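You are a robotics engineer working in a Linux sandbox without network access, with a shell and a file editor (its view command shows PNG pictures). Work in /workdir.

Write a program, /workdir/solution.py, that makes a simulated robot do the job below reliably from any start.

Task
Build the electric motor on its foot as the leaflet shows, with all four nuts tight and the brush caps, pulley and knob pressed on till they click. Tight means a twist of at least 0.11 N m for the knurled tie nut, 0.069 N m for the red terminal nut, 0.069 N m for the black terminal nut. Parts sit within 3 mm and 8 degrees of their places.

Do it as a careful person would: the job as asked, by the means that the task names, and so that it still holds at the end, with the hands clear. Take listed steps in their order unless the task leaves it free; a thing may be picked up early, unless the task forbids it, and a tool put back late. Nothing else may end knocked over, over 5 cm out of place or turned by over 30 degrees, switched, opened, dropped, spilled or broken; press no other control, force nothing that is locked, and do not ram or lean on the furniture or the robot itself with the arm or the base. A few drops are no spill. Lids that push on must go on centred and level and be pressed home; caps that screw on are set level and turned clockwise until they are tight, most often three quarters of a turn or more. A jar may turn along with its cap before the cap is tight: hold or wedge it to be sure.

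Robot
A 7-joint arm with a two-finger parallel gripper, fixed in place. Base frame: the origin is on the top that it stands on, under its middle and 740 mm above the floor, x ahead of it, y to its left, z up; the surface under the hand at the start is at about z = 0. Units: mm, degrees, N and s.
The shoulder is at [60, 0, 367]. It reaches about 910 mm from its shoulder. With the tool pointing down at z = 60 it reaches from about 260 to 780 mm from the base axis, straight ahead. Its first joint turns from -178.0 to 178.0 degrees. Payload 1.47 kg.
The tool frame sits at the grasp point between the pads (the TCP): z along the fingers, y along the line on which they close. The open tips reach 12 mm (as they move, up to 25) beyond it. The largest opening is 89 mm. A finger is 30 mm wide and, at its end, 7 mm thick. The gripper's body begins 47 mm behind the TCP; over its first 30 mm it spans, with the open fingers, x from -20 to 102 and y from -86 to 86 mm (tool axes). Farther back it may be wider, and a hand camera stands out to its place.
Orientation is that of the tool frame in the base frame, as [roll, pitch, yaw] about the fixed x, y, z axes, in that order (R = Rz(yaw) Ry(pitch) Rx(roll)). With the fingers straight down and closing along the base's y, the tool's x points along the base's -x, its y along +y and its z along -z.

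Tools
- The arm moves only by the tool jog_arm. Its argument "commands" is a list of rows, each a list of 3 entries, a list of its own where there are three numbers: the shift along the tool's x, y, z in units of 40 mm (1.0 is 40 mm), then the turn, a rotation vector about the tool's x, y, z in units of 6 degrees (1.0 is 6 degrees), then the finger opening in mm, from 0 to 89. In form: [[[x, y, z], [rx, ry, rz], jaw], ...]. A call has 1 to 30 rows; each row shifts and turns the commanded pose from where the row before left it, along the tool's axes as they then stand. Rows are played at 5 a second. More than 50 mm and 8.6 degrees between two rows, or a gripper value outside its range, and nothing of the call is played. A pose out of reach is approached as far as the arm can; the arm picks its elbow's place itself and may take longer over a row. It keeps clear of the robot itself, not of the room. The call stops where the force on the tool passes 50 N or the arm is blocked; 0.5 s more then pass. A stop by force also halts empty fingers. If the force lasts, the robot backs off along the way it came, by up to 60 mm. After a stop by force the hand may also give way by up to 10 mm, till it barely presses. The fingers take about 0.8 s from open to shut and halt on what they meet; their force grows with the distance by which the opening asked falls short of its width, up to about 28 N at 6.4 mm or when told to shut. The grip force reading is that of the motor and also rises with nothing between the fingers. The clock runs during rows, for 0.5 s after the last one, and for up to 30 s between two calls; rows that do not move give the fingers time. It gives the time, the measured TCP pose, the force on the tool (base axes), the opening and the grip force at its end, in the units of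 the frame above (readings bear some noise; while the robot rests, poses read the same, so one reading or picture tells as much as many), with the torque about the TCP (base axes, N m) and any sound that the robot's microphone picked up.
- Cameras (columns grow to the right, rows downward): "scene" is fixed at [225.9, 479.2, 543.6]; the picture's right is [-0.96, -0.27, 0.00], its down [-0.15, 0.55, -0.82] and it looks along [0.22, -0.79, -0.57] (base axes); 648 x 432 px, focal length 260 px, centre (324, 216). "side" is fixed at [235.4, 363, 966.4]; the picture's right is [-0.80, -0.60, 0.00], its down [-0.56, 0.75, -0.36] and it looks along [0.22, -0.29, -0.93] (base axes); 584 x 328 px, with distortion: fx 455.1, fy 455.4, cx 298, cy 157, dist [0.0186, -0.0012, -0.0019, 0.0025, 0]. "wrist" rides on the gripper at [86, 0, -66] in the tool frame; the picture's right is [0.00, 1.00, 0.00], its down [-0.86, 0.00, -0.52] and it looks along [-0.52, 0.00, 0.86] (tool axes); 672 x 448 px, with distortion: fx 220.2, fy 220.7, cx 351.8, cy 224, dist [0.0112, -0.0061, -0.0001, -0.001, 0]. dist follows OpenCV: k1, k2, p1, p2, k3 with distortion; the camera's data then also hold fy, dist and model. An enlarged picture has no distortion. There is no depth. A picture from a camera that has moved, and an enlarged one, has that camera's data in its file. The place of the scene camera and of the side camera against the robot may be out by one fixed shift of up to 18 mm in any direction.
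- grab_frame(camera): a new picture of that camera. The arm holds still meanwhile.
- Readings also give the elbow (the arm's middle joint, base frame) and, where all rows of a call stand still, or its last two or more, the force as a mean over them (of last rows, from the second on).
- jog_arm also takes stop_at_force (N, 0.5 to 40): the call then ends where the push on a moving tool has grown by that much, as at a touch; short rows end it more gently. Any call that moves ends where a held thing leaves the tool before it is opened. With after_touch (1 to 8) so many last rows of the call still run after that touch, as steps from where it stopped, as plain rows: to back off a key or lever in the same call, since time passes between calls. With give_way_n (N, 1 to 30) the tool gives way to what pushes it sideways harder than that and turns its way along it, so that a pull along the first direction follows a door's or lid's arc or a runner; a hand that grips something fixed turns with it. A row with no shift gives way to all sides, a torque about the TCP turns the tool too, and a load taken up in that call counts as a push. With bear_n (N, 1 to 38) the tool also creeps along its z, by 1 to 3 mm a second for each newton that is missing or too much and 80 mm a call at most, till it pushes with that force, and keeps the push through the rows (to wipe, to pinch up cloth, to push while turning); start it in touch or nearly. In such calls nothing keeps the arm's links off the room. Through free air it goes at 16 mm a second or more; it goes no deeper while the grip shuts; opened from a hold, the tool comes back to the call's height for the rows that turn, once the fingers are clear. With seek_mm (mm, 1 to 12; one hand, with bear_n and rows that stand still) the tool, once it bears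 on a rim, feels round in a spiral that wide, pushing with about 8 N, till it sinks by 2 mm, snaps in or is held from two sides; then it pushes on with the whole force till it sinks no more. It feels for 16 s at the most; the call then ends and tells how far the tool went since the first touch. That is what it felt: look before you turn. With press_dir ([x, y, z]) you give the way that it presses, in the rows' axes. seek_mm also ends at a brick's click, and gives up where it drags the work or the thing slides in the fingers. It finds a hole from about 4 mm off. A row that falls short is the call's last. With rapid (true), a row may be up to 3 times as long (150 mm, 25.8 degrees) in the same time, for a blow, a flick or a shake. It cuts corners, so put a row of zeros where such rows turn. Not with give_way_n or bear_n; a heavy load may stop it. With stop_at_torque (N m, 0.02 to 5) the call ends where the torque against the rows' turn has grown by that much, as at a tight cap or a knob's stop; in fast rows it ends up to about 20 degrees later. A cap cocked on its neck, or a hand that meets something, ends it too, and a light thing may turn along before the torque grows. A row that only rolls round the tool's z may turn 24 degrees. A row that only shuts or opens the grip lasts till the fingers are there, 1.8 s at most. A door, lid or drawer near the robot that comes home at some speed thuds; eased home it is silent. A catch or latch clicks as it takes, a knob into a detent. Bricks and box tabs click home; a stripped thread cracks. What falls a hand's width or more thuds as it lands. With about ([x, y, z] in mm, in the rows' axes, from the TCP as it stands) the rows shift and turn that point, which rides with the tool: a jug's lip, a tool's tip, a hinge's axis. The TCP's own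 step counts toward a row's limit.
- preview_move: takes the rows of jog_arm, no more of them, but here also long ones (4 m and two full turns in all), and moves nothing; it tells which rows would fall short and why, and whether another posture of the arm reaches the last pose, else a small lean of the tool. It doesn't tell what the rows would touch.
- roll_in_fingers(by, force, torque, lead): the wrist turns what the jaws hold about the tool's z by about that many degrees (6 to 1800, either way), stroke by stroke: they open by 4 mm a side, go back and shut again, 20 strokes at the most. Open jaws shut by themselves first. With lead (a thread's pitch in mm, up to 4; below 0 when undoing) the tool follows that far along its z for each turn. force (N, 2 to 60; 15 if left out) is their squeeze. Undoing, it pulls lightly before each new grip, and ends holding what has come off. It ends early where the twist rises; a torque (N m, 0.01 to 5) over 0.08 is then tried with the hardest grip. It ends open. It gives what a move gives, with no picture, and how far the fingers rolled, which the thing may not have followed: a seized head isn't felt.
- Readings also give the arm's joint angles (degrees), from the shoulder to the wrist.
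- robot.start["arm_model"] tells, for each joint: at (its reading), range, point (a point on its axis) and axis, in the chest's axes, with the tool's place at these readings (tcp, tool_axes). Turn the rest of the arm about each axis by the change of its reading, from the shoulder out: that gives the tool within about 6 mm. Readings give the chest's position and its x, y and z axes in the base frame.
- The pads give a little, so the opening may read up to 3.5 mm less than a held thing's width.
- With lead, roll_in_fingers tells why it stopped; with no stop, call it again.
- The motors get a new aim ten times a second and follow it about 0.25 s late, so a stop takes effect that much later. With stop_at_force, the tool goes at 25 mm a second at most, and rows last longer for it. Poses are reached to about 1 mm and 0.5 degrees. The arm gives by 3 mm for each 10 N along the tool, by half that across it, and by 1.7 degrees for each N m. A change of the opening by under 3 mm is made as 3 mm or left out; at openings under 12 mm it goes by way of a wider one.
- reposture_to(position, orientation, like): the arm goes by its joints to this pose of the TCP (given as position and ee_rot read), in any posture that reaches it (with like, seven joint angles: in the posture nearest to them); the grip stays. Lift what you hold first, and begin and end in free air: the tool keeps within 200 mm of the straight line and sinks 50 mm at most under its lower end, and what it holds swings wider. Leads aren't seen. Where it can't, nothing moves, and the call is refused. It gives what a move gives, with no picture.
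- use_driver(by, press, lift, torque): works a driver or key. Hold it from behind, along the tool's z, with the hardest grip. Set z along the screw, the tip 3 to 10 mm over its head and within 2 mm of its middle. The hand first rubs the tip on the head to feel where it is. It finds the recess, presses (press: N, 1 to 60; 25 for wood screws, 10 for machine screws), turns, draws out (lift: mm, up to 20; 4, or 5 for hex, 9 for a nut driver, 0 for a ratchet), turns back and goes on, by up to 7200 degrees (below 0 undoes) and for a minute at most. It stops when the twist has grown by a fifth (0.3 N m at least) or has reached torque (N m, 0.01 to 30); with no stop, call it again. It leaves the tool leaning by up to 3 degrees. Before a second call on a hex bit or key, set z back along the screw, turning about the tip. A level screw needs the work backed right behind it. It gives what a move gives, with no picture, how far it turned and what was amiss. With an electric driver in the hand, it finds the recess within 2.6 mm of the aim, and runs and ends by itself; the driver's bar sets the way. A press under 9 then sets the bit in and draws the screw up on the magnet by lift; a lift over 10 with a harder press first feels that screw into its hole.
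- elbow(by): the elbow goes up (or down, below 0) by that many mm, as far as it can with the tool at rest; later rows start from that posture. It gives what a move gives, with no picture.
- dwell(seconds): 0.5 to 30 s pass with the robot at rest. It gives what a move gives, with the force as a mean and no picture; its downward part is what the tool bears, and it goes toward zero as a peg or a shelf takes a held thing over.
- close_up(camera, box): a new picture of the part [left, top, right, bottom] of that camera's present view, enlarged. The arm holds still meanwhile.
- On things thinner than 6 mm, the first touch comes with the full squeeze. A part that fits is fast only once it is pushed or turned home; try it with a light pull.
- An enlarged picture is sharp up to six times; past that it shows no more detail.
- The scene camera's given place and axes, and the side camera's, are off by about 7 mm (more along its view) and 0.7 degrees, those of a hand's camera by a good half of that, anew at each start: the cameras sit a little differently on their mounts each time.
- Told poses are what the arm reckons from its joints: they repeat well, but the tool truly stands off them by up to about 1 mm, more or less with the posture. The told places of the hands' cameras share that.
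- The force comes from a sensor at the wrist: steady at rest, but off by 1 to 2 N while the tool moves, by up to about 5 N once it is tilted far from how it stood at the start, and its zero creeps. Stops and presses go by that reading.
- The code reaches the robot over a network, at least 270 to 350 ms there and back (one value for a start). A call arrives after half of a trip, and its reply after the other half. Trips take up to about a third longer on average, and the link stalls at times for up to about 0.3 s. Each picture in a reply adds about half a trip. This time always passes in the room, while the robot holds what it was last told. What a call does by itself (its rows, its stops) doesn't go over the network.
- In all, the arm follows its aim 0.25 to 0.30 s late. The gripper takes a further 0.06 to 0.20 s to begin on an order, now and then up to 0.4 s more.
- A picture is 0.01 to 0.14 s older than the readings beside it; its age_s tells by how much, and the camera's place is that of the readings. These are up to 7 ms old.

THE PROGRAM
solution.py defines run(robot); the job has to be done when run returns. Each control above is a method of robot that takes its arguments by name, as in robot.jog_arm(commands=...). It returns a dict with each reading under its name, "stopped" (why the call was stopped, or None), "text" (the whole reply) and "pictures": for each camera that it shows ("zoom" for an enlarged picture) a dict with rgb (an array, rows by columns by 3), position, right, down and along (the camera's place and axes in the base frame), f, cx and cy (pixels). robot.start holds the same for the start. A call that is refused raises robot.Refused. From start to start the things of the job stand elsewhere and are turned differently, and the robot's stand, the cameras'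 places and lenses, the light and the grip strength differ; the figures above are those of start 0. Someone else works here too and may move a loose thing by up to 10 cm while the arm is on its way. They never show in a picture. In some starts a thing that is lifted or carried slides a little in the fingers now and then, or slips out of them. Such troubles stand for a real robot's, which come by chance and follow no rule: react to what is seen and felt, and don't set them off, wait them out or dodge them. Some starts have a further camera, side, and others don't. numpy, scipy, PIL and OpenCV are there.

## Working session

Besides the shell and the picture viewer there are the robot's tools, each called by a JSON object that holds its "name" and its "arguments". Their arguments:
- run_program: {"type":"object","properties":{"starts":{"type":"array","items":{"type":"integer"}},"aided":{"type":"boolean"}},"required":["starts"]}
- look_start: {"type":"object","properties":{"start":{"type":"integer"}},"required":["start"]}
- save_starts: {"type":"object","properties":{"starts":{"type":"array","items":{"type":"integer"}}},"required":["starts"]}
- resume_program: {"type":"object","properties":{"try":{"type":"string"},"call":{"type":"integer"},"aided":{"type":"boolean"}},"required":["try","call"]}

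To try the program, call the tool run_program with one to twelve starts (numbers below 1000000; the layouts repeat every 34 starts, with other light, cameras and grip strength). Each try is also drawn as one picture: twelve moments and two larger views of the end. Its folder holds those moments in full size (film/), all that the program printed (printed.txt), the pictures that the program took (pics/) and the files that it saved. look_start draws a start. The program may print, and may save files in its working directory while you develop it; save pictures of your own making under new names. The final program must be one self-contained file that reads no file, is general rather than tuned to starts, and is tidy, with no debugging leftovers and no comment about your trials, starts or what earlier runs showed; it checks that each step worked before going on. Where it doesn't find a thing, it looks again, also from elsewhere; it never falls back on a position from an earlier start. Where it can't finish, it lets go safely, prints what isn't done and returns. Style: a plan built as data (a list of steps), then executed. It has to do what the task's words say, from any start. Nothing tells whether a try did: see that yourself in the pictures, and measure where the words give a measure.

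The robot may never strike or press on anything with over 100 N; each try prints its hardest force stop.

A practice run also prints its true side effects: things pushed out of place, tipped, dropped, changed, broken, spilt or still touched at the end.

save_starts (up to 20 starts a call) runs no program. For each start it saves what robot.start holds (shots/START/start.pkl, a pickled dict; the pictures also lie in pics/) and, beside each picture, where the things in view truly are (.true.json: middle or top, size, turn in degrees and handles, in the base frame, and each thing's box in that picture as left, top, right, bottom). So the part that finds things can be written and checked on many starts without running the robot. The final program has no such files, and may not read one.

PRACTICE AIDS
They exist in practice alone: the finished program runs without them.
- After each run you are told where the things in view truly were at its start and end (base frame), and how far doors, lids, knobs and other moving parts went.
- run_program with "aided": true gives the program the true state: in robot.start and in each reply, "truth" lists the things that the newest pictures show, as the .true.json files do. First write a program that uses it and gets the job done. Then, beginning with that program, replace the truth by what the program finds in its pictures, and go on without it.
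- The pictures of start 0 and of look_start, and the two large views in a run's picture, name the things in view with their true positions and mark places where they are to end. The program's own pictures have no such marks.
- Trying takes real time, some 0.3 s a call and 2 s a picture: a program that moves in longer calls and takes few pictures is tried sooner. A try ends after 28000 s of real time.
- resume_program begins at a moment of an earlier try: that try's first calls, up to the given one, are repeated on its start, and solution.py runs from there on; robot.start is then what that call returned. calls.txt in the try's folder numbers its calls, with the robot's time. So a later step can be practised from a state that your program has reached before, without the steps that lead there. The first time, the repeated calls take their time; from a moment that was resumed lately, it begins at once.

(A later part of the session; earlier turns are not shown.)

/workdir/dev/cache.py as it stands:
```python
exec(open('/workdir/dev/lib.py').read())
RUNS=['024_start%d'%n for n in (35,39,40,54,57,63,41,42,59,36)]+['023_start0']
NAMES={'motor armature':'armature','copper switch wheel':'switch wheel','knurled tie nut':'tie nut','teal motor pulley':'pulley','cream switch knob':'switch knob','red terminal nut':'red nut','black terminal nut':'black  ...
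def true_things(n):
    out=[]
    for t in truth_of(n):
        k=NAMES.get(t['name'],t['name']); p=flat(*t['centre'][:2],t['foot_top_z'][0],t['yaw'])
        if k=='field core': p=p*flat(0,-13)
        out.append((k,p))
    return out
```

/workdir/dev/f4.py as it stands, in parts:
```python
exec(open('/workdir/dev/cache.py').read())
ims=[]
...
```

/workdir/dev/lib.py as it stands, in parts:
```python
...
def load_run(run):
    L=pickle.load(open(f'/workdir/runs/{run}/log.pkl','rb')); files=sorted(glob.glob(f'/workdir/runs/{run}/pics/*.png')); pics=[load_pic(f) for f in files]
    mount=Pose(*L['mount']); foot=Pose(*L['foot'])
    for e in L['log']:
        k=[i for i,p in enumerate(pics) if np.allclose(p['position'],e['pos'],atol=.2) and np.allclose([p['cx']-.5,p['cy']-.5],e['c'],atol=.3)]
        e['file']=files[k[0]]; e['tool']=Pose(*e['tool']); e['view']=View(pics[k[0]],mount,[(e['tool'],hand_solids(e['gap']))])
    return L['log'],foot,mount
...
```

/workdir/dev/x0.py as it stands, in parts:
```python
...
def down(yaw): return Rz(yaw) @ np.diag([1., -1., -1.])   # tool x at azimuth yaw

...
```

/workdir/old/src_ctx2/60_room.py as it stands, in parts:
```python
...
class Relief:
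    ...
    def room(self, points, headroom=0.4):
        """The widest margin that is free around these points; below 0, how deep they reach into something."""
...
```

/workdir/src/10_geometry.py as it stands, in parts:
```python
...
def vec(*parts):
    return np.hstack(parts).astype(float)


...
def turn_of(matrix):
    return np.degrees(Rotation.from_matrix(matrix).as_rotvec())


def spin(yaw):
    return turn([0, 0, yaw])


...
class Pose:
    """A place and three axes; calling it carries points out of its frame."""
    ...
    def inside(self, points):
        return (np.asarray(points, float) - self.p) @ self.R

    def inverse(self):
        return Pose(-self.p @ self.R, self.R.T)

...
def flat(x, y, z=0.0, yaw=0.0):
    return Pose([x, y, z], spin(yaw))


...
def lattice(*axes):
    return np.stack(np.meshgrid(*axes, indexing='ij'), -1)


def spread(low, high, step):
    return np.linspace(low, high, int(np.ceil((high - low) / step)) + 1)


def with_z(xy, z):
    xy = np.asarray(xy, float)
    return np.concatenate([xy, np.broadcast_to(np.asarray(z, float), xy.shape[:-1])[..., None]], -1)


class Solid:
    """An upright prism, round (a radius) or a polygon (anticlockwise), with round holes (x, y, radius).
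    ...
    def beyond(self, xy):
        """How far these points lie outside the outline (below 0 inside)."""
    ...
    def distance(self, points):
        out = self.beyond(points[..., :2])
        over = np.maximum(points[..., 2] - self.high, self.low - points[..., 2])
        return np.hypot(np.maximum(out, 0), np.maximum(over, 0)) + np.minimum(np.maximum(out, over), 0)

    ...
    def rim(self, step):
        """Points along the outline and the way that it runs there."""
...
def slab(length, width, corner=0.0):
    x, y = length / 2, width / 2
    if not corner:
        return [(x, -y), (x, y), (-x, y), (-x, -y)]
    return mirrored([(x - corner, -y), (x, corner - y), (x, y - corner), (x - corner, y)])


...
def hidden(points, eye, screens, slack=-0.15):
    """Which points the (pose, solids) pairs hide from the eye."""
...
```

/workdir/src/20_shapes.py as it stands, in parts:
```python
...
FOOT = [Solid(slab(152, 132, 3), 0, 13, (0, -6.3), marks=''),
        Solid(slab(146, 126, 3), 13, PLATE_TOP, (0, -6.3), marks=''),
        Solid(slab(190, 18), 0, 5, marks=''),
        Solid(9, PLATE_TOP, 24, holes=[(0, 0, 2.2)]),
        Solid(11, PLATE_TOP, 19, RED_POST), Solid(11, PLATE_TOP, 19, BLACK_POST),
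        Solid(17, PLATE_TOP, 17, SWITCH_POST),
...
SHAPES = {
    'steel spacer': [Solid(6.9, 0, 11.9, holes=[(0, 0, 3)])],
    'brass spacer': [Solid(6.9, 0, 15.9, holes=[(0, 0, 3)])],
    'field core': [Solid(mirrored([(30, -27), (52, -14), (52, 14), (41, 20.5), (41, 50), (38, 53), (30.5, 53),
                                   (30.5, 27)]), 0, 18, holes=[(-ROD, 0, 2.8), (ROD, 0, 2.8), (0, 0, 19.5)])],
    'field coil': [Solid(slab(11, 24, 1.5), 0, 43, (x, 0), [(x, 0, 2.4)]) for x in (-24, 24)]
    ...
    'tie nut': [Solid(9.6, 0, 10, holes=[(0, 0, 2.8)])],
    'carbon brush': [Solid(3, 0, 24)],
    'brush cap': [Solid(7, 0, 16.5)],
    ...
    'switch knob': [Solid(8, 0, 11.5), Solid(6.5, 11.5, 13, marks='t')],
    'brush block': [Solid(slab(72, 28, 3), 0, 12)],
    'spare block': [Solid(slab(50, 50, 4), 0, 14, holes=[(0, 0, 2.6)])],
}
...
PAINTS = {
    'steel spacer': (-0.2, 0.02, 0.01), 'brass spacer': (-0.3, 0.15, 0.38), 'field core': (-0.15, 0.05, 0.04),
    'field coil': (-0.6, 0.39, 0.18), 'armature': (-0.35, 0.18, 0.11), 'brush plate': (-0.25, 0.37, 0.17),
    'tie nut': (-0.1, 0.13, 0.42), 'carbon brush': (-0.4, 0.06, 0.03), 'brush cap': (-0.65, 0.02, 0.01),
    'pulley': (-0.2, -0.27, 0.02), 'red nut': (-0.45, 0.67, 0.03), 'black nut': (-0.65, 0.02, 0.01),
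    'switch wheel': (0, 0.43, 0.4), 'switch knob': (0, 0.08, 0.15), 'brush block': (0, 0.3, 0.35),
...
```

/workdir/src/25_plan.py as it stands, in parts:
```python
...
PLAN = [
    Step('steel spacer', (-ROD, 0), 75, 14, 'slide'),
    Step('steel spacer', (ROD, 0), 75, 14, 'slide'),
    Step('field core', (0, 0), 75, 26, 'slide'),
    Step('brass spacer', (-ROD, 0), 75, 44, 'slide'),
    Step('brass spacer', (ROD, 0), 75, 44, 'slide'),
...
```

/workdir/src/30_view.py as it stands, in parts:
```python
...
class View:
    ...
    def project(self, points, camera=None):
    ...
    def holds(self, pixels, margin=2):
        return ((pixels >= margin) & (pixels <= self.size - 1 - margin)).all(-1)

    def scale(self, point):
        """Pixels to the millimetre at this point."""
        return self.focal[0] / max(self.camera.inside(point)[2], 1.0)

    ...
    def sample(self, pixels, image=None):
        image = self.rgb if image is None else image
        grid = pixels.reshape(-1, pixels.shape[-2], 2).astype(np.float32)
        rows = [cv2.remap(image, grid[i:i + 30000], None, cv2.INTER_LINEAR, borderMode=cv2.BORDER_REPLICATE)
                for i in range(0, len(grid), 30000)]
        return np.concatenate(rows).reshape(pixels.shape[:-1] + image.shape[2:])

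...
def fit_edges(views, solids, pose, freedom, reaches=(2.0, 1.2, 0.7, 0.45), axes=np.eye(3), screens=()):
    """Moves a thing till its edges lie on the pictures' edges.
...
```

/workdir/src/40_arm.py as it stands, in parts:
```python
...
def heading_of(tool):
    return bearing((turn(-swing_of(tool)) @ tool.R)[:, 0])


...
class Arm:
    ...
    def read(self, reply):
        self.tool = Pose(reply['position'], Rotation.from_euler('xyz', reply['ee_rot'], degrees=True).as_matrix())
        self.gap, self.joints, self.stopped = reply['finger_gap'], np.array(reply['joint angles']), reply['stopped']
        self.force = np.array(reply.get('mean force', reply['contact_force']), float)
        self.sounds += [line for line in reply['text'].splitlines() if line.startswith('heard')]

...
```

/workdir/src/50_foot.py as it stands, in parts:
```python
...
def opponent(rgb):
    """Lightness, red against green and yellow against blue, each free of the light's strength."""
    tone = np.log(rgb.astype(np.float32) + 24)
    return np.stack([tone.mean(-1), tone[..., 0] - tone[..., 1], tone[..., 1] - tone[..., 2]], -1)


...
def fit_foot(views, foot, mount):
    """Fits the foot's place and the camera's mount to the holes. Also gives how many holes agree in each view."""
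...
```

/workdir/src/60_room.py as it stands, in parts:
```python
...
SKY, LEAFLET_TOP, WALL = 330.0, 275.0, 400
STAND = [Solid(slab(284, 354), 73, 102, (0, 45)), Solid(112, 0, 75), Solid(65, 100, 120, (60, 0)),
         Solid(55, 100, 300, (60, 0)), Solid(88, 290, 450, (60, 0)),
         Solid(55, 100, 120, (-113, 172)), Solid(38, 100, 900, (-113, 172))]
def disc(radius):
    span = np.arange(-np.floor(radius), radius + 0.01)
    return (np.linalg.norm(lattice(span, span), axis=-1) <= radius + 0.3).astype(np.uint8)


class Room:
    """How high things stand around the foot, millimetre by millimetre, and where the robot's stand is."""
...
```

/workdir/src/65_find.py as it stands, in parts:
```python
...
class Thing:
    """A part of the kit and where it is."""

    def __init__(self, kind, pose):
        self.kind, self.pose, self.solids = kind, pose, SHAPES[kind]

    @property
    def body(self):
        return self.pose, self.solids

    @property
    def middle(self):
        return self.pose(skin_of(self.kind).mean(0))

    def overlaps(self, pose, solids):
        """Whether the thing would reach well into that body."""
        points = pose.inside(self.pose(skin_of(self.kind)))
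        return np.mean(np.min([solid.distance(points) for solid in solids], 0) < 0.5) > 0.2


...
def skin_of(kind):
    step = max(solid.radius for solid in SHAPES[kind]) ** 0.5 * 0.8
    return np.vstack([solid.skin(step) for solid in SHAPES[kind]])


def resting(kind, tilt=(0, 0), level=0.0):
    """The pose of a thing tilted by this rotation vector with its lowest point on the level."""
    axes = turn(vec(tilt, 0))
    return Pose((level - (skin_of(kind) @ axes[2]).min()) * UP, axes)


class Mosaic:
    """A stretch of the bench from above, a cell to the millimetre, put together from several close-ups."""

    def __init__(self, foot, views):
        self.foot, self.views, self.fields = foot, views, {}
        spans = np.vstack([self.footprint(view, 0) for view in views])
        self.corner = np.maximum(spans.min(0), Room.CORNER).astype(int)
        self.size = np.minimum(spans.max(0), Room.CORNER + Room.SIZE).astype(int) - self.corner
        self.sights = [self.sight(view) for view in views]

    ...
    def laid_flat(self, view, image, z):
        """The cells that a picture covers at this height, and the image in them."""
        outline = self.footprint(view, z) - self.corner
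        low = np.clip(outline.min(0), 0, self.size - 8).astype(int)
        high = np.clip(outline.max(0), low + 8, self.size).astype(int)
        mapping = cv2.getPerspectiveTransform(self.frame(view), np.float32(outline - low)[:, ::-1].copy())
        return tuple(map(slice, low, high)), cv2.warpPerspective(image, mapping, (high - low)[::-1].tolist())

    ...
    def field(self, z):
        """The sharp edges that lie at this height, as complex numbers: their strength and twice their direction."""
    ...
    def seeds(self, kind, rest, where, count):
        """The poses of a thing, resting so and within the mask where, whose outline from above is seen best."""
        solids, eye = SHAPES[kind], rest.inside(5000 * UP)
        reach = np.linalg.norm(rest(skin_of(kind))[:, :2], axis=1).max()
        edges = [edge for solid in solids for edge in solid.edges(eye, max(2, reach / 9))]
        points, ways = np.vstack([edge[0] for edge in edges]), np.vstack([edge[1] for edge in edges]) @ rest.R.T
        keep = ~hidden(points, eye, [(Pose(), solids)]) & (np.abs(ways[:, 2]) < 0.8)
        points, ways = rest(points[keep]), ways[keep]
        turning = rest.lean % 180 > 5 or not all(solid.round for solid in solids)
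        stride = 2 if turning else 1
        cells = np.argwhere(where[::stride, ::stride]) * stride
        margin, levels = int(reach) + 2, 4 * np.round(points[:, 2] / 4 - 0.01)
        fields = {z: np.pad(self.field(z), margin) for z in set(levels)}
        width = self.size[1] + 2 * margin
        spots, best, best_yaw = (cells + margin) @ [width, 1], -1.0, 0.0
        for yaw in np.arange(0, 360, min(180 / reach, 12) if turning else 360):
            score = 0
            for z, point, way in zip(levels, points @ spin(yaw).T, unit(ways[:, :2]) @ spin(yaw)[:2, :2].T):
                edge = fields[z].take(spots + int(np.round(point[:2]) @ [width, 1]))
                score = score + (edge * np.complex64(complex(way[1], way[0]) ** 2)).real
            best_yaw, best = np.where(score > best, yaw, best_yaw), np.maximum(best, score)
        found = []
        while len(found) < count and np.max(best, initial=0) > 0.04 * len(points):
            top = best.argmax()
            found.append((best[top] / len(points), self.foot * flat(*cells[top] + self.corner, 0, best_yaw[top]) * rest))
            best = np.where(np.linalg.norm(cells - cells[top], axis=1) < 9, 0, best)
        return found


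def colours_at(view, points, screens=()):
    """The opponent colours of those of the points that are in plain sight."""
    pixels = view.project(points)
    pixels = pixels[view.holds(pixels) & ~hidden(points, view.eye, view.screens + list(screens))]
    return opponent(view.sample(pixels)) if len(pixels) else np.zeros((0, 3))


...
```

View /workdir/v/a.jpg

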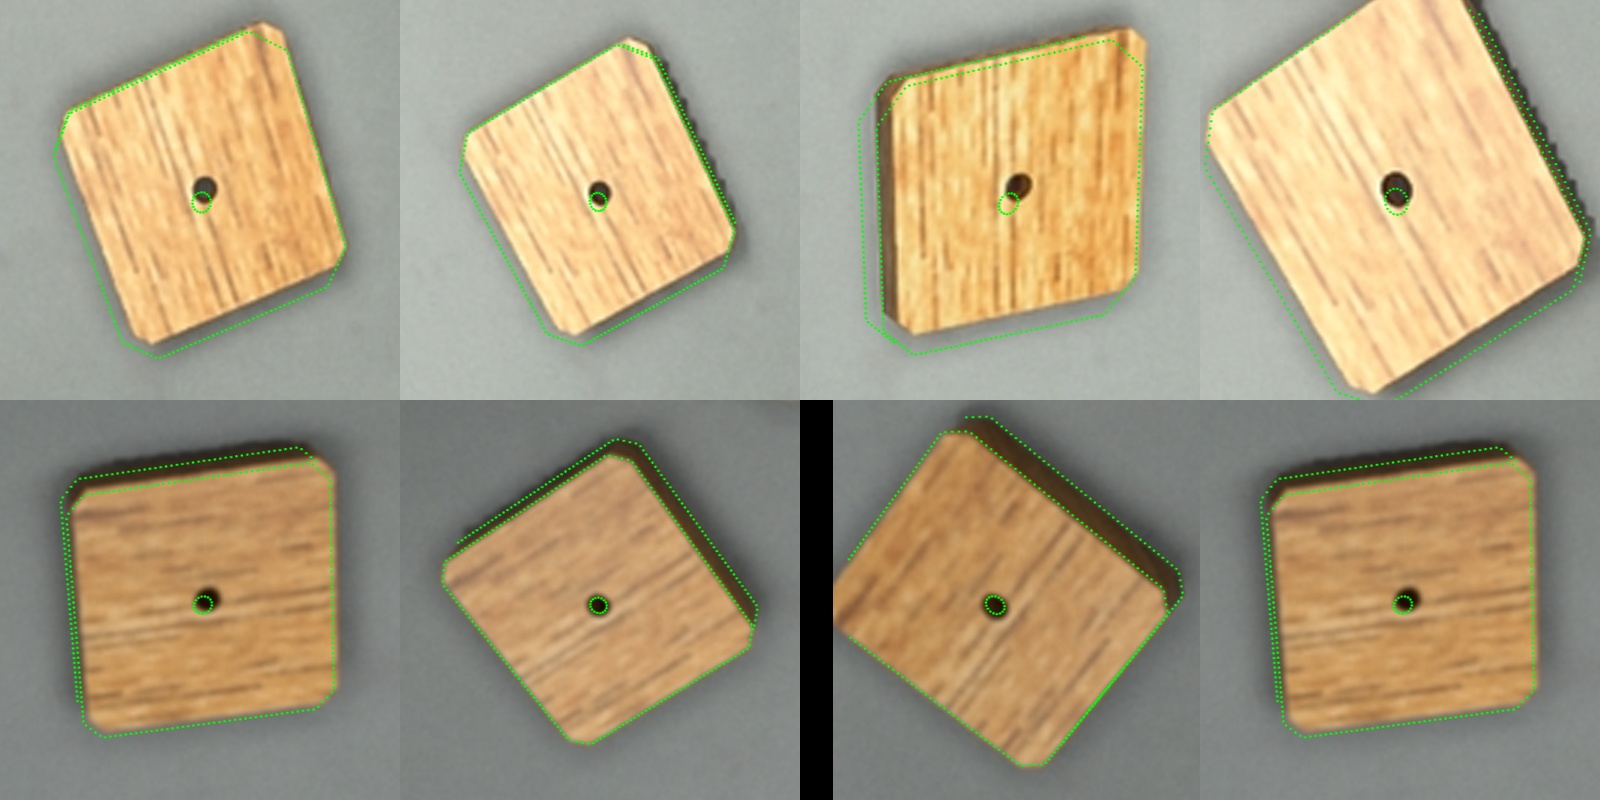

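```bash
cd /workdir && python3 - <<'E'
p='src/20_shapes.py'; s=open(p).read()
s=s.replace("[Solid(slab(50, 50, 4), 0, 14, holes=[(0, 0, 2.6)])]","[Solid(slab(48, 48, 3), 0, 13, holes=[(0, 0, 2.2)])]")
s+='''
# How things may rest, as (tilt, height of what they rest on): the usual way first, then on a side or upside down.
RESTS = {kind: [((0, 0), 0), ((0, 90), 0), ((0, 180), 0)] for kind in SHAPES}
RESTS.update({
    'field core': [((0, 0), 0), ((0, 180), 0)],
    'field coil': [((0, 0), 0), ((90, 0), 0), ((180, 0), 0)],
    'armature': [((0, 0), 0), ((0, 35), 0), ((0, 90), 0)],
    'brush plate': [((0, 0), 9), ((0, 0), 0), ((0, 180), 0)],
    'carbon brush': [((0, 90), 0), ((0, 0), 0)],
    'brush block': [((0, 0), 0)], 'spare block': [((0, 0), 0)],
})
'''
open(p,'w').write(s)
p='src/65_find.py'; s=open(p).read()
a=s.index("def colours_at")
s=s[:a]
s=s.replace('''    def __init__(self, foot, views):
        self.foot, self.views, self.fields = foot, views, {}
''','''    def __init__(self, foot, views, bench):
        self.foot, self.views, self.bench, self.fields = foot, views, bench, {}
''')
s=s.replace("""            found.append((best[top] / len(points), self.foot * flat(*cells[top] + self.corner, 0, best_yaw[top]) * rest))
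""","""            found.append((best[top], Thing(kind, self.foot * flat(*cells[top] + self.corner, 0, best_yaw[top]) * rest)))
""").replace("""        turning = rest.lean % 180 > 5 or not all(solid.round for solid in solids)
""","""        turning = not Thing(kind, rest).round
""").replace('''    def overlaps(self''','''    @property
    def round(self):
        """Whether it looks the same however it is turned on the bench."""
        return abs(self.pose.R[2, 2]) > 0.99 and all(solid.round for solid in self.solids)

    def overlaps(self''')
s=s.rstrip('\n')+'''

    def candidates(self, kind, rest, where):
        """Likely things of a kind that rest in this way, each with its likeness from 0 to 1."""
        seeds = [(thing, score, best_views(self.views, thing.middle)) for score, thing in self.seeds(kind, rest, where, 30)]
        seeds = [(score * looks(thing, views, self.bench), thing, views) for thing, score, views in seeds if views]
        found = []
        for _, thing, views in sorted(seeds, key=lambda seed: -seed[0])[:5]:
            freedom = [2, 2, 0, 0, 0, 0 if thing.round else 4]
            fits = [fit_edges([view], thing.solids, thing.pose, freedom, (2.5, 1.5, 0.8)) for view in views]
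            thing.pose = max(fits, key=lambda fit: fit.support).pose
            found.append((np.mean([fit.support for fit in fits]) * looks(thing, views, self.bench), thing))
        return found

    def find(self, wanted, known, doubted=()):
        """Things of the wanted kinds (a list, with repeats) apart from the known ones and from doubted sightings."""
        wanted, found = list(wanted), []
        cells = lattice(*map(np.arange, self.size)) + self.corner
        where = (cv2.dilate(np.uint8(np.abs(self.field(12)) > 0.15), disc(20)) > 0) & (FOOT[0].beyond(cells) > 0)
        where &= (np.abs(cells - [-20, -40]) < [520, 320]).all(-1)
        pool = []
        for rests, least in ((slice(0, 1), 0.45), (slice(1, None), 0.25)):
            for kind in set(wanted):
                for tilt, level in RESTS[kind][rests]:
                    pool += self.candidates(kind, self.foot.inverse() * self.foot * resting(kind, tilt, level), where)
            for likeness, thing in sorted(pool, key=lambda entry: -entry[0]):
                rivals = known + found + [other for other in doubted if other.kind == thing.kind]
                if likeness > least and thing.kind in wanted and not any(map(thing.overlaps, rivals)):
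                    thing.likeness = likeness
                    wanted.remove(thing.kind)
                    found.append(thing)
        return found

    def bare(self):
        """The cells of the room's map in which some picture shows plain bench."""
        bare = np.zeros(self.size, bool)
        for view, sight in zip(self.views, self.sights):
            tone = view.tone(1.5)
            steep = np.linalg.norm(np.dstack([cv2.Sobel(tone, -1, 1, 0), cv2.Sobel(tone, -1, 0, 1)]), axis=-1) / 8
            tint = opponent(np.exp(tone) - 24) - self.bench
            patches, _ = ndimage.label((steep < 0.03) & (np.abs(tint) < [0.8, 0.05, 0.05]).all(-1) & (sight > 0.5))
            large = np.bincount(patches.ravel()) > 0.03 * patches.size
            cells, plain = self.laid_flat(view, np.float32(large[patches] & (patches > 0)), 0)
            bare[cells] |= plain > 0.5
        before = self.corner - Room.CORNER
        return np.pad(bare, np.transpose([before, Room.SIZE - before - self.size]))

    def ground(self, things):
        """Safe heights for all that is neither bench nor one of the things: the leaflets and other kits."""
        cells = lattice(*map(np.arange, Room.SIZE)) + Room.CORNER
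        known = Room(self.foot, 0, [(self.foot, FOOT)] + [thing.body for thing in things]).levels[0]
        by_stand = STAND[0].beyond(self.foot(with_z(cells, 0))[..., :2]) < 70
        clutter = np.uint8(~self.bare() & ((known == 0) | (known > SKY)) & ~by_stand)
        clutter = cv2.morphologyEx(clutter, cv2.MORPH_OPEN, disc(5))
        depth = cv2.distanceTransform(clutter, cv2.DIST_L2, 5)
        far = cv2.morphologyEx(clutter * (cells[..., 1] > 130), cv2.MORPH_OPEN, np.ones((50, 40), np.uint8))
        run = np.maximum.accumulate(cv2.dilate(far, np.ones((25, 5), np.uint8)), axis=1).cumsum(1)
        return np.float32(np.maximum(clutter * np.minimum(20 + 2 * depth, 160), np.minimum(2.2 * run, LEAFLET_TOP)))


def colours_at(view, points, screens=()):
    """The opponent colours of those of the points that are in plain sight."""
    pixels = view.project(points)
    pixels = pixels[view.holds(pixels) & ~hidden(points, view.eye, view.screens + list(screens))]
    return opponent(view.sample(pixels)) if len(pixels) else np.zeros((0, 3))


def bench_colour(foot, views):
    spots = lattice(spread(-300, 300, 15), spread(-200, 150, 15)).reshape(-1, 2)
    spots = foot(with_z(spots[FOOT[0].beyond(spots) > 15], 0))
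    return np.median(np.vstack([colours_at(view, spots) for view in views]), 0)


def paint_match(thing, views, bench, screens=()):
    """From 0 to 1, how well the colour seen suits the thing's kind; glare in some of the pictures does little harm."""
    due, points = np.array(PAINTS[thing.kind]), thing.pose(skin_of(thing.kind))
    play = np.array([0.45, 0.06, 0.06]) + [0, 0.3, 0.3] * np.abs(due)
    samples = [colours_at(view, points, [thing.body, *screens]) for view in views]
    matches = [np.exp(-0.5 * np.sum(((np.median(colours, 0) - bench - due) / play) ** 2))
               for colours in samples if len(colours) > 5]
    return (np.max(matches) + np.mean(matches)) / 2 if matches else 0.0


def looks(thing, views, bench):
    """From 0 to 1, how much the pictures show a thing of this colour with plain bench around it."""
    outline = cv2.convexHull(np.float32(thing.pose(skin_of(thing.kind))[:, :2]))[:, 0]
    around, way = Solid(outline, 0, 0).rim(3)
    around = with_z(around + 5 * way[:, ::-1] * [1, -1], 0)
    colours = np.vstack([colours_at(view, around, [thing.body]) for view in views])
    plain = (np.abs(colours - bench)[:, 1:] < 0.06).all(1).sum() / max(len(colours), 1)
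    return paint_match(thing, views, bench) * min(0.3 + plain, 1)


def best_views(views, point, count=3):
    """The pictures that show a point nearest to their middle."""
    pixels = [view.project(point) for view in views]
    shown = [(np.abs(pixel / view.size - 0.5).max(), i) for i, (view, pixel) in enumerate(zip(views, pixels))
             if view.holds(pixel, 12) and not hidden(point[None], view.eye, view.screens + [(Pose(), STAND)])[0]]
    return [views[i] for _, i in sorted(shown)[:count]]
'''
s=s.replace("self.foot.inverse() * self.foot * resting(","resting(")
s=s.replace('''    def overlaps(self, pose, solids):
        """Whether the thing would reach well into that body."""
        points = pose.inside(self.pose(skin_of(self.kind)))
        return np.mean(np.min([solid.distance(points) for solid in solids], 0) < 0.5) > 0.2
''','''    def shadow(self):
        """Its outline on the bench."""
        return Solid(cv2.convexHull(np.float32(self.pose(skin_of(self.kind))[:, :2]))[:, 0], 0, 0)

    def overlaps(self, other):
        """Whether the two would take up the same room."""
        for one, two in ((self, other), (other, self)):
            points = two.pose.inside(one.pose(skin_of(one.kind)))
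            if np.mean(np.min([solid.distance(points) for solid in two.solids], 0) < 2) > 0.35:
                return True
        return False
''').replace('''    outline = cv2.convexHull(np.float32(thing.pose(skin_of(thing.kind))[:, :2]))[:, 0]
    around, way = Solid(outline, 0, 0).rim(3)
''','''    around, way = thing.shadow().rim(3)
''')
open(p,'w').write(s)
E
cat > dev/f5.py <<'E'
exec(open('/workdir/dev/cache.py').read())
import time
ims=[]
runs=RUNS[int(sys.argv[1]):int(sys.argv[2])] if sys.argv[1].isdigit() else sys.argv[1:]
for run in runs:
    n=int(run.split('start')[1]); log,foot,mount=load_run(run); V=[e['view'] for e in log if e['tag']=='tile']
    t=time.time(); m=Mosaic(foot,V,bench_colour(foot,V)); T=true_things(n)
    wanted=[s.part for s in PLAN if s.part!='carbon brush']+['brush block','spare block']
    F=m.find(wanted,[]); t1=time.time()-t; G=m.ground(F); 
    bad=[(k,foot.inside(p.p).round()) for k,p in T if k!='carbon brush' and not any(f.kind==k and np.linalg.norm((f.middle-Thing(k,p).middle)[:2])<4 for f in F)]
    print(run,'%.0fs %.0fs'%(t1,time.time()-t),len(F),'of',len(wanted),'bad',bad,'low',[(f.kind,round(f.likeness,2),round(f.pose.lean)) for f in F if f.likeness<.5 or f.pose.lean>5])
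    R=Room(foot,G,[(foot,FOOT)]+[f.body for f in F]).levels[-1]
    im=cv2.applyColorMap(np.uint8(np.sqrt(np.minimum(R,300)/300)*255),cv2.COLORMAP_INFERNO).transpose(1,0,2)[::-1][100:-100]; ims.append(cv2.resize(im,None,fx=.5,fy=.5,interpolation=cv2.INTER_AREA))
while len(ims)%3: ims.append(0*ims[0])
cv2.imwrite('v/g%s.png'%sys.argv[1][:3],np.vstack([np.hstack(ims[i:i+3]) for i in range(0,len(ims),3)]))
E
export OMP_NUM_THREADS=1 OPENBLAS_NUM_THREADS=1; python3 dev/f5.py 0 6 & python3 dev/f5.py 6 11; wait
```

```text
024_start41 18s 19s 19 of 19 bad [] low []
024_start42 18s 20s 19 of 19 bad [] low []
024_start59 17s 19s 19 of 19 bad [] low []
024_start36 17s 19s 19 of 19 bad [] low []
023_start0 17s 18s 19 of 19 bad [] low []
024_start35 18s 19s 19 of 19 bad [('steel spacer', array([-277.,  105.,    0.]))] low [('switch wheel', np.float64(0.47), 0), ('tie nut', np.float64(0.47), 0), ('brass spacer', np.float64(0.45), 0), ('spare block', np.float64(0.44), 0), ('brush block', np.float64(0.39), 0), ('black nut', np.float64(0.38), 0)]
024_start39 19s 20s 19 of 19 bad [] low [('switch wheel', np.float64(0.3), 0)]
024_start40 21s 23s 19 of 19 bad [('armature', array([-109.,   18.,  -11.]))] low [('armature', np.float64(0.6), 35)]
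024_start54 24s 26s 19 of 19 bad [('armature', array([-58., 124.,  -3.])), ('switch wheel', array([-84., 128.,   0.])), ('tie nut', array([  23., -221.,    0.])), ('brush cap', array([253., 133.,   0.]))] low [('tie nut', np.float64(0.48), 0), ('brass spacer', np.float64(0.48), 0), ('tie nut', np.float64(0.47), 0), ('armature', np.float64(0.49), 90), ('switch wheel', np.float64(0.43), 0), ('pulley', np.float64(0.38), 0), ('brass spacer', np.float64(0.37), 180)]
024_start57 17s 19s 19 of 19 bad [] low []
024_start63 16s 18s 19 of 19 bad [] low [('switch knob', np.float64(0.49), 0)]
```

View /workdir/v/g0.png

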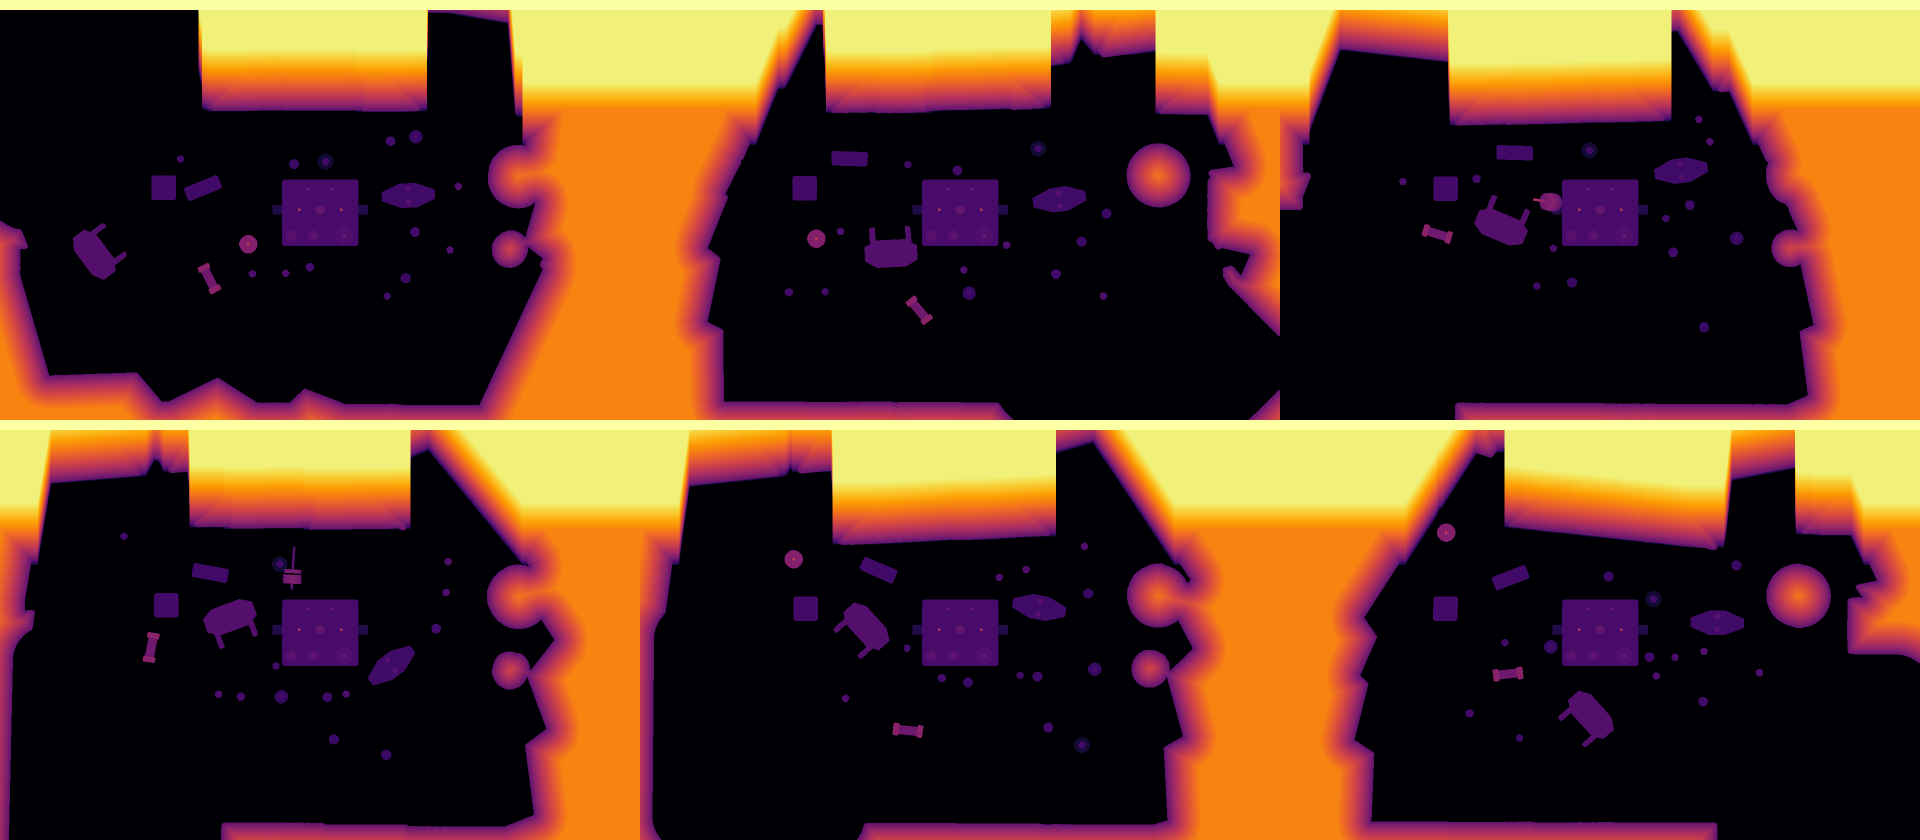

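```bash
cd /workdir && cat > dev/f6.py <<'E'
exec(open('/workdir/dev/cache.py').read())
for run in RUNS:
    n=int(run.split('start')[1]); log,foot,mount=load_run(run); V=[e for e in log if e['tag']=='tile']; D=[]
    for e in V:
        v=e['view']
        for k,p in true_things(n):
            t=Thing(k,p)
            if k in('armature','carbon brush') or not v.holds(v.project(t.middle),30): continue
            f=fit_edges([v],t.solids,p,[4,4,0,0,0,0 if t.round else 4],(6,4,2.5,1.5,.8))
            if f.support>.6: D.append(vec(((f.pose.p-p.p)@spin(heading_of(e['tool'])))[:2],(v.project(t.middle)-v.size/2)/v.scale(t.middle),np.linalg.norm(e['tool'].p[:2]-[60,0])))
    D=np.array(D); A=np.c_[np.ones(len(D)),D[:,2:4]/100,(D[:,4]-500)/100]; c=np.linalg.lstsq(A,D[:,:2],rcond=None)[0]
    print(run,'mount',mount.p,turn_of(mount.R),'radial',c[:,0],'tang',c[:,1],'res',(D[:,:2]-A@c).std(0))
E
python3 dev/f6.py
```

```text
024_start35 mount [-3.43 -1.07 -7.9 ] [ 0.21  0.62 -0.86] radial [-0.8   1.48  0.04  0.06] tang [-0.35 -0.1  -0.97  0.5 ] res [0.33 0.64]
024_start39 mount [ -3.18   3.92 -10.38] [ 0.11  0.37 -0.75] radial [0.41 0.41 0.03 0.02] tang [-1.44 -0.04 -0.38  0.18] res [0.39 0.42]
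024_start40 mount [1.9  1.78 0.6 ] [ 0.39  0.04 -0.78] radial [ 0.02  0.45 -0.07  0.02] tang [-1.14 -0.03 -0.4   0.07] res [0.27 0.45]
024_start54 mount [-3.36  3.04 -4.47] [-0.07  0.87 -0.74] radial [ 0.7   2.22 -0.17  0.28] tang [-0.8  -0.11 -1.82  0.6 ] res [0.48 1.15]
024_start57 mount [-3.53  4.25 -7.46] [ 0.24  0.46 -0.65] radial [-0.53  0.67 -0.01  0.07] tang [-1.38 -0.06 -0.63  0.31] res [0.4  0.53]
024_start63 mount [ 3.38 -1.69 -3.03] [ 0.62  0.22 -0.29] radial [-0.29  0.45  0.04 -0.11] tang [-1.03 -0.23 -0.55  0.14] res [0.4  0.34]
024_start41 mount [-1.29 -2.16 -1.85] [ 0.14  0.29 -0.19] radial [-1.02  0.61 -0.01  0.02] tang [ 0.44  0.   -0.22  0.01] res [0.41 0.39]
024_start42 mount [ 2.93 -3.82  4.43] [ 0.35 -0.7   0.56] radial [ 1.8  -0.78  0.18 -0.05] tang [ 1.09 -0.08  0.56 -0.37] res [0.49 0.7 ]
024_start59 mount [ 0.14 -1.91  4.77] [-0.25  0.36 -0.28] radial [-1.39  0.64 -0.08  0.1 ] tang [ 1.22  0.05 -0.52  0.06] res [0.29 0.39]
024_start36 mount [-1.72 -0.79  2.18] [ 0.56  0.2  -0.19] radial [ 0.16  0.48  0.05 -0.07] tang [-0.84 -0.07 -0.52  0.29] res [0.41 0.4 ]
023_start0 mount [  0.01   1.97 -11.7 ] [-0.04  0.18 -0.29] radial [-0.23 -0.07 -0.11  0.04] tang [ 0.11  0.05  0.04 -0.03] res [0.28 0.3 ]
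```

```bash
cd /workdir && python3 - <<'E'
s=open('dev/f6.py').read()
s=s.replace("D=[]\n","""D=[]
    W=[e['view'] for e in log if e['tag']=='foot']+best_views([e['view'] for e in V],foot([0,0,14]),6); y0=foot.yaw
    foot,mount,cnt=fit_foot(W,foot,mount); print(cnt,'yaw %.2f -> %.2f'%(y0,foot.yaw),foot.p)
    for e in log: e['view'].camera=e['view'].told*mount
    L=pickle.load(open(f'runs/{run}/log.pkl','rb')); L['foot']=(foot.p,foot.R); L['mount']=(mount.p,mount.R); pickle.dump(L,open(f'runs/{run}/log.pkl','wb'))
""")
open('dev/f7.py','w').write(s)
E
python3 dev/f7.py
```

```text
[60, 70, 65, 66, 63, 58, 64, 66, 58, 40, 19] yaw 0.89 -> -0.03 [ 449.23 -152.99    0.  ]
024_start35 mount [-1.18 -1.07 -8.09] [ 0.21  0.04 -0.09] radial [-0.82 -0.17 -0.16  0.03] tang [-0.03 -0.04  0.03  0.05] res [0.28 0.44]
[67, 63, 67, 67, 66, 63, 66, 67, 55, 20] yaw -134.71 -> -135.04 [492.41  72.     0.  ]
024_start39 mount [ -1.59   3.09 -10.41] [-0.07  0.01 -0.56] radial [-0.15 -0.07 -0.06  0.08] tang [-0.8   0.01  0.01 -0.11] res [0.32 0.3 ]
[59, 68, 65, 68, 64, 59, 63, 70, 46, 55, 35] yaw 0.34 -> -0.01 [500.45 296.31   0.  ]
024_start40 mount [3.55 1.82 0.76] [ 0.39 -0.34 -0.57] radial [-0.06 -0.12 -0.07  0.06] tang [-0.6  -0.03  0.08 -0.16] res [0.24 0.41]
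[67, 66, 68, 63, 64, 65, 70, 56, 45] yaw 1.29 -> -0.06 [401.1  296.67   0.  ]
024_start54 mount [-0.38  3.   -4.56] [-0.07  0.08  0.38] radial [ 0.51 -0.04 -0.14  0.07] tang [-0.76 -0.15 -0.13 -0.22] res [0.36 0.48]
[68, 66, 68, 66, 63, 65, 70, 47, 52] yaw 0.51 -> -0.03 [400.04 245.93   0.  ]
024_start57 mount [-2.07  4.15 -7.49] [ 0.22  0.09 -0.23] radial [-0.69 -0.21 -0.01  0.13] tang [-0.87 -0.03  0.05 -0.03] res [0.4  0.29]
[61, 68, 63, 68, 64, 64, 65, 65, 67, 52] yaw -179.54 -> -179.92 [ 449.54 -247.02    0.  ]
024_start63 mount [ 4.42 -1.59 -2.42] [ 0.66 -0.05  0.01] radial [-0.25 -0.14  0.11 -0.15] tang [-0.51 -0.   -0.15 -0.07] res [0.4  0.27]
[68, 65, 68, 65, 60, 62, 70, 49, 50, 34] yaw 0.18 -> -0.05 [449.75 246.7    0.  ]
024_start41 mount [-1.3  -1.53 -1.82] [0.29 0.25 0.04] radial [-0.59  0.19  0.04 -0.02] tang [ 0.26  0.03  0.02 -0.16] res [0.37 0.36]
[65, 65, 67, 66, 59, 63, 70, 51, 49, 35] yaw -0.52 -> -0.00 [501.35 247.68   0.  ]
024_start42 mount [ 0.84 -4.22  4.17] [ 0.26 -0.19  0.22] radial [ 1.62  0.06  0.   -0.09] tang [ 0.33 -0.17 -0.07  0.02] res [0.45 0.39]
[66, 68, 63, 67, 66, 65, 66, 67, 66, 49] yaw -134.63 -> -134.94 [492.08 143.96   0.  ]
024_start59 mount [ 0.16 -1.26  4.55] [-0.11  0.31  0.  ] radial [-0.9   0.11 -0.1   0.07] tang [ 0.9  -0.   -0.05 -0.09] res [0.27 0.35]
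[62, 69, 65, 67, 66, 58, 61, 67, 50, 48, 39] yaw -44.63 -> -45.02 [ 563.53 -143.96    0.  ]
024_start36 mount [-0.48 -0.98  2.18] [ 0.51 -0.1   0.12] radial [-0.   -0.22  0.05 -0.06] tang [-0.64  0.    0.01  0.07] res [0.37 0.35]
[68, 63, 68, 65, 66, 64, 67, 65, 33] yaw -135.05 -> -134.94 [492.98  72.57   0.  ]
023_start0 mount [ -0.49   2.24 -11.83] [ 0.01  0.29 -0.36] radial [-0.05  0.11 -0.12  0.04] tang [ 0.01  0.02 -0.18  0.  ] res [0.28 0.33]
```

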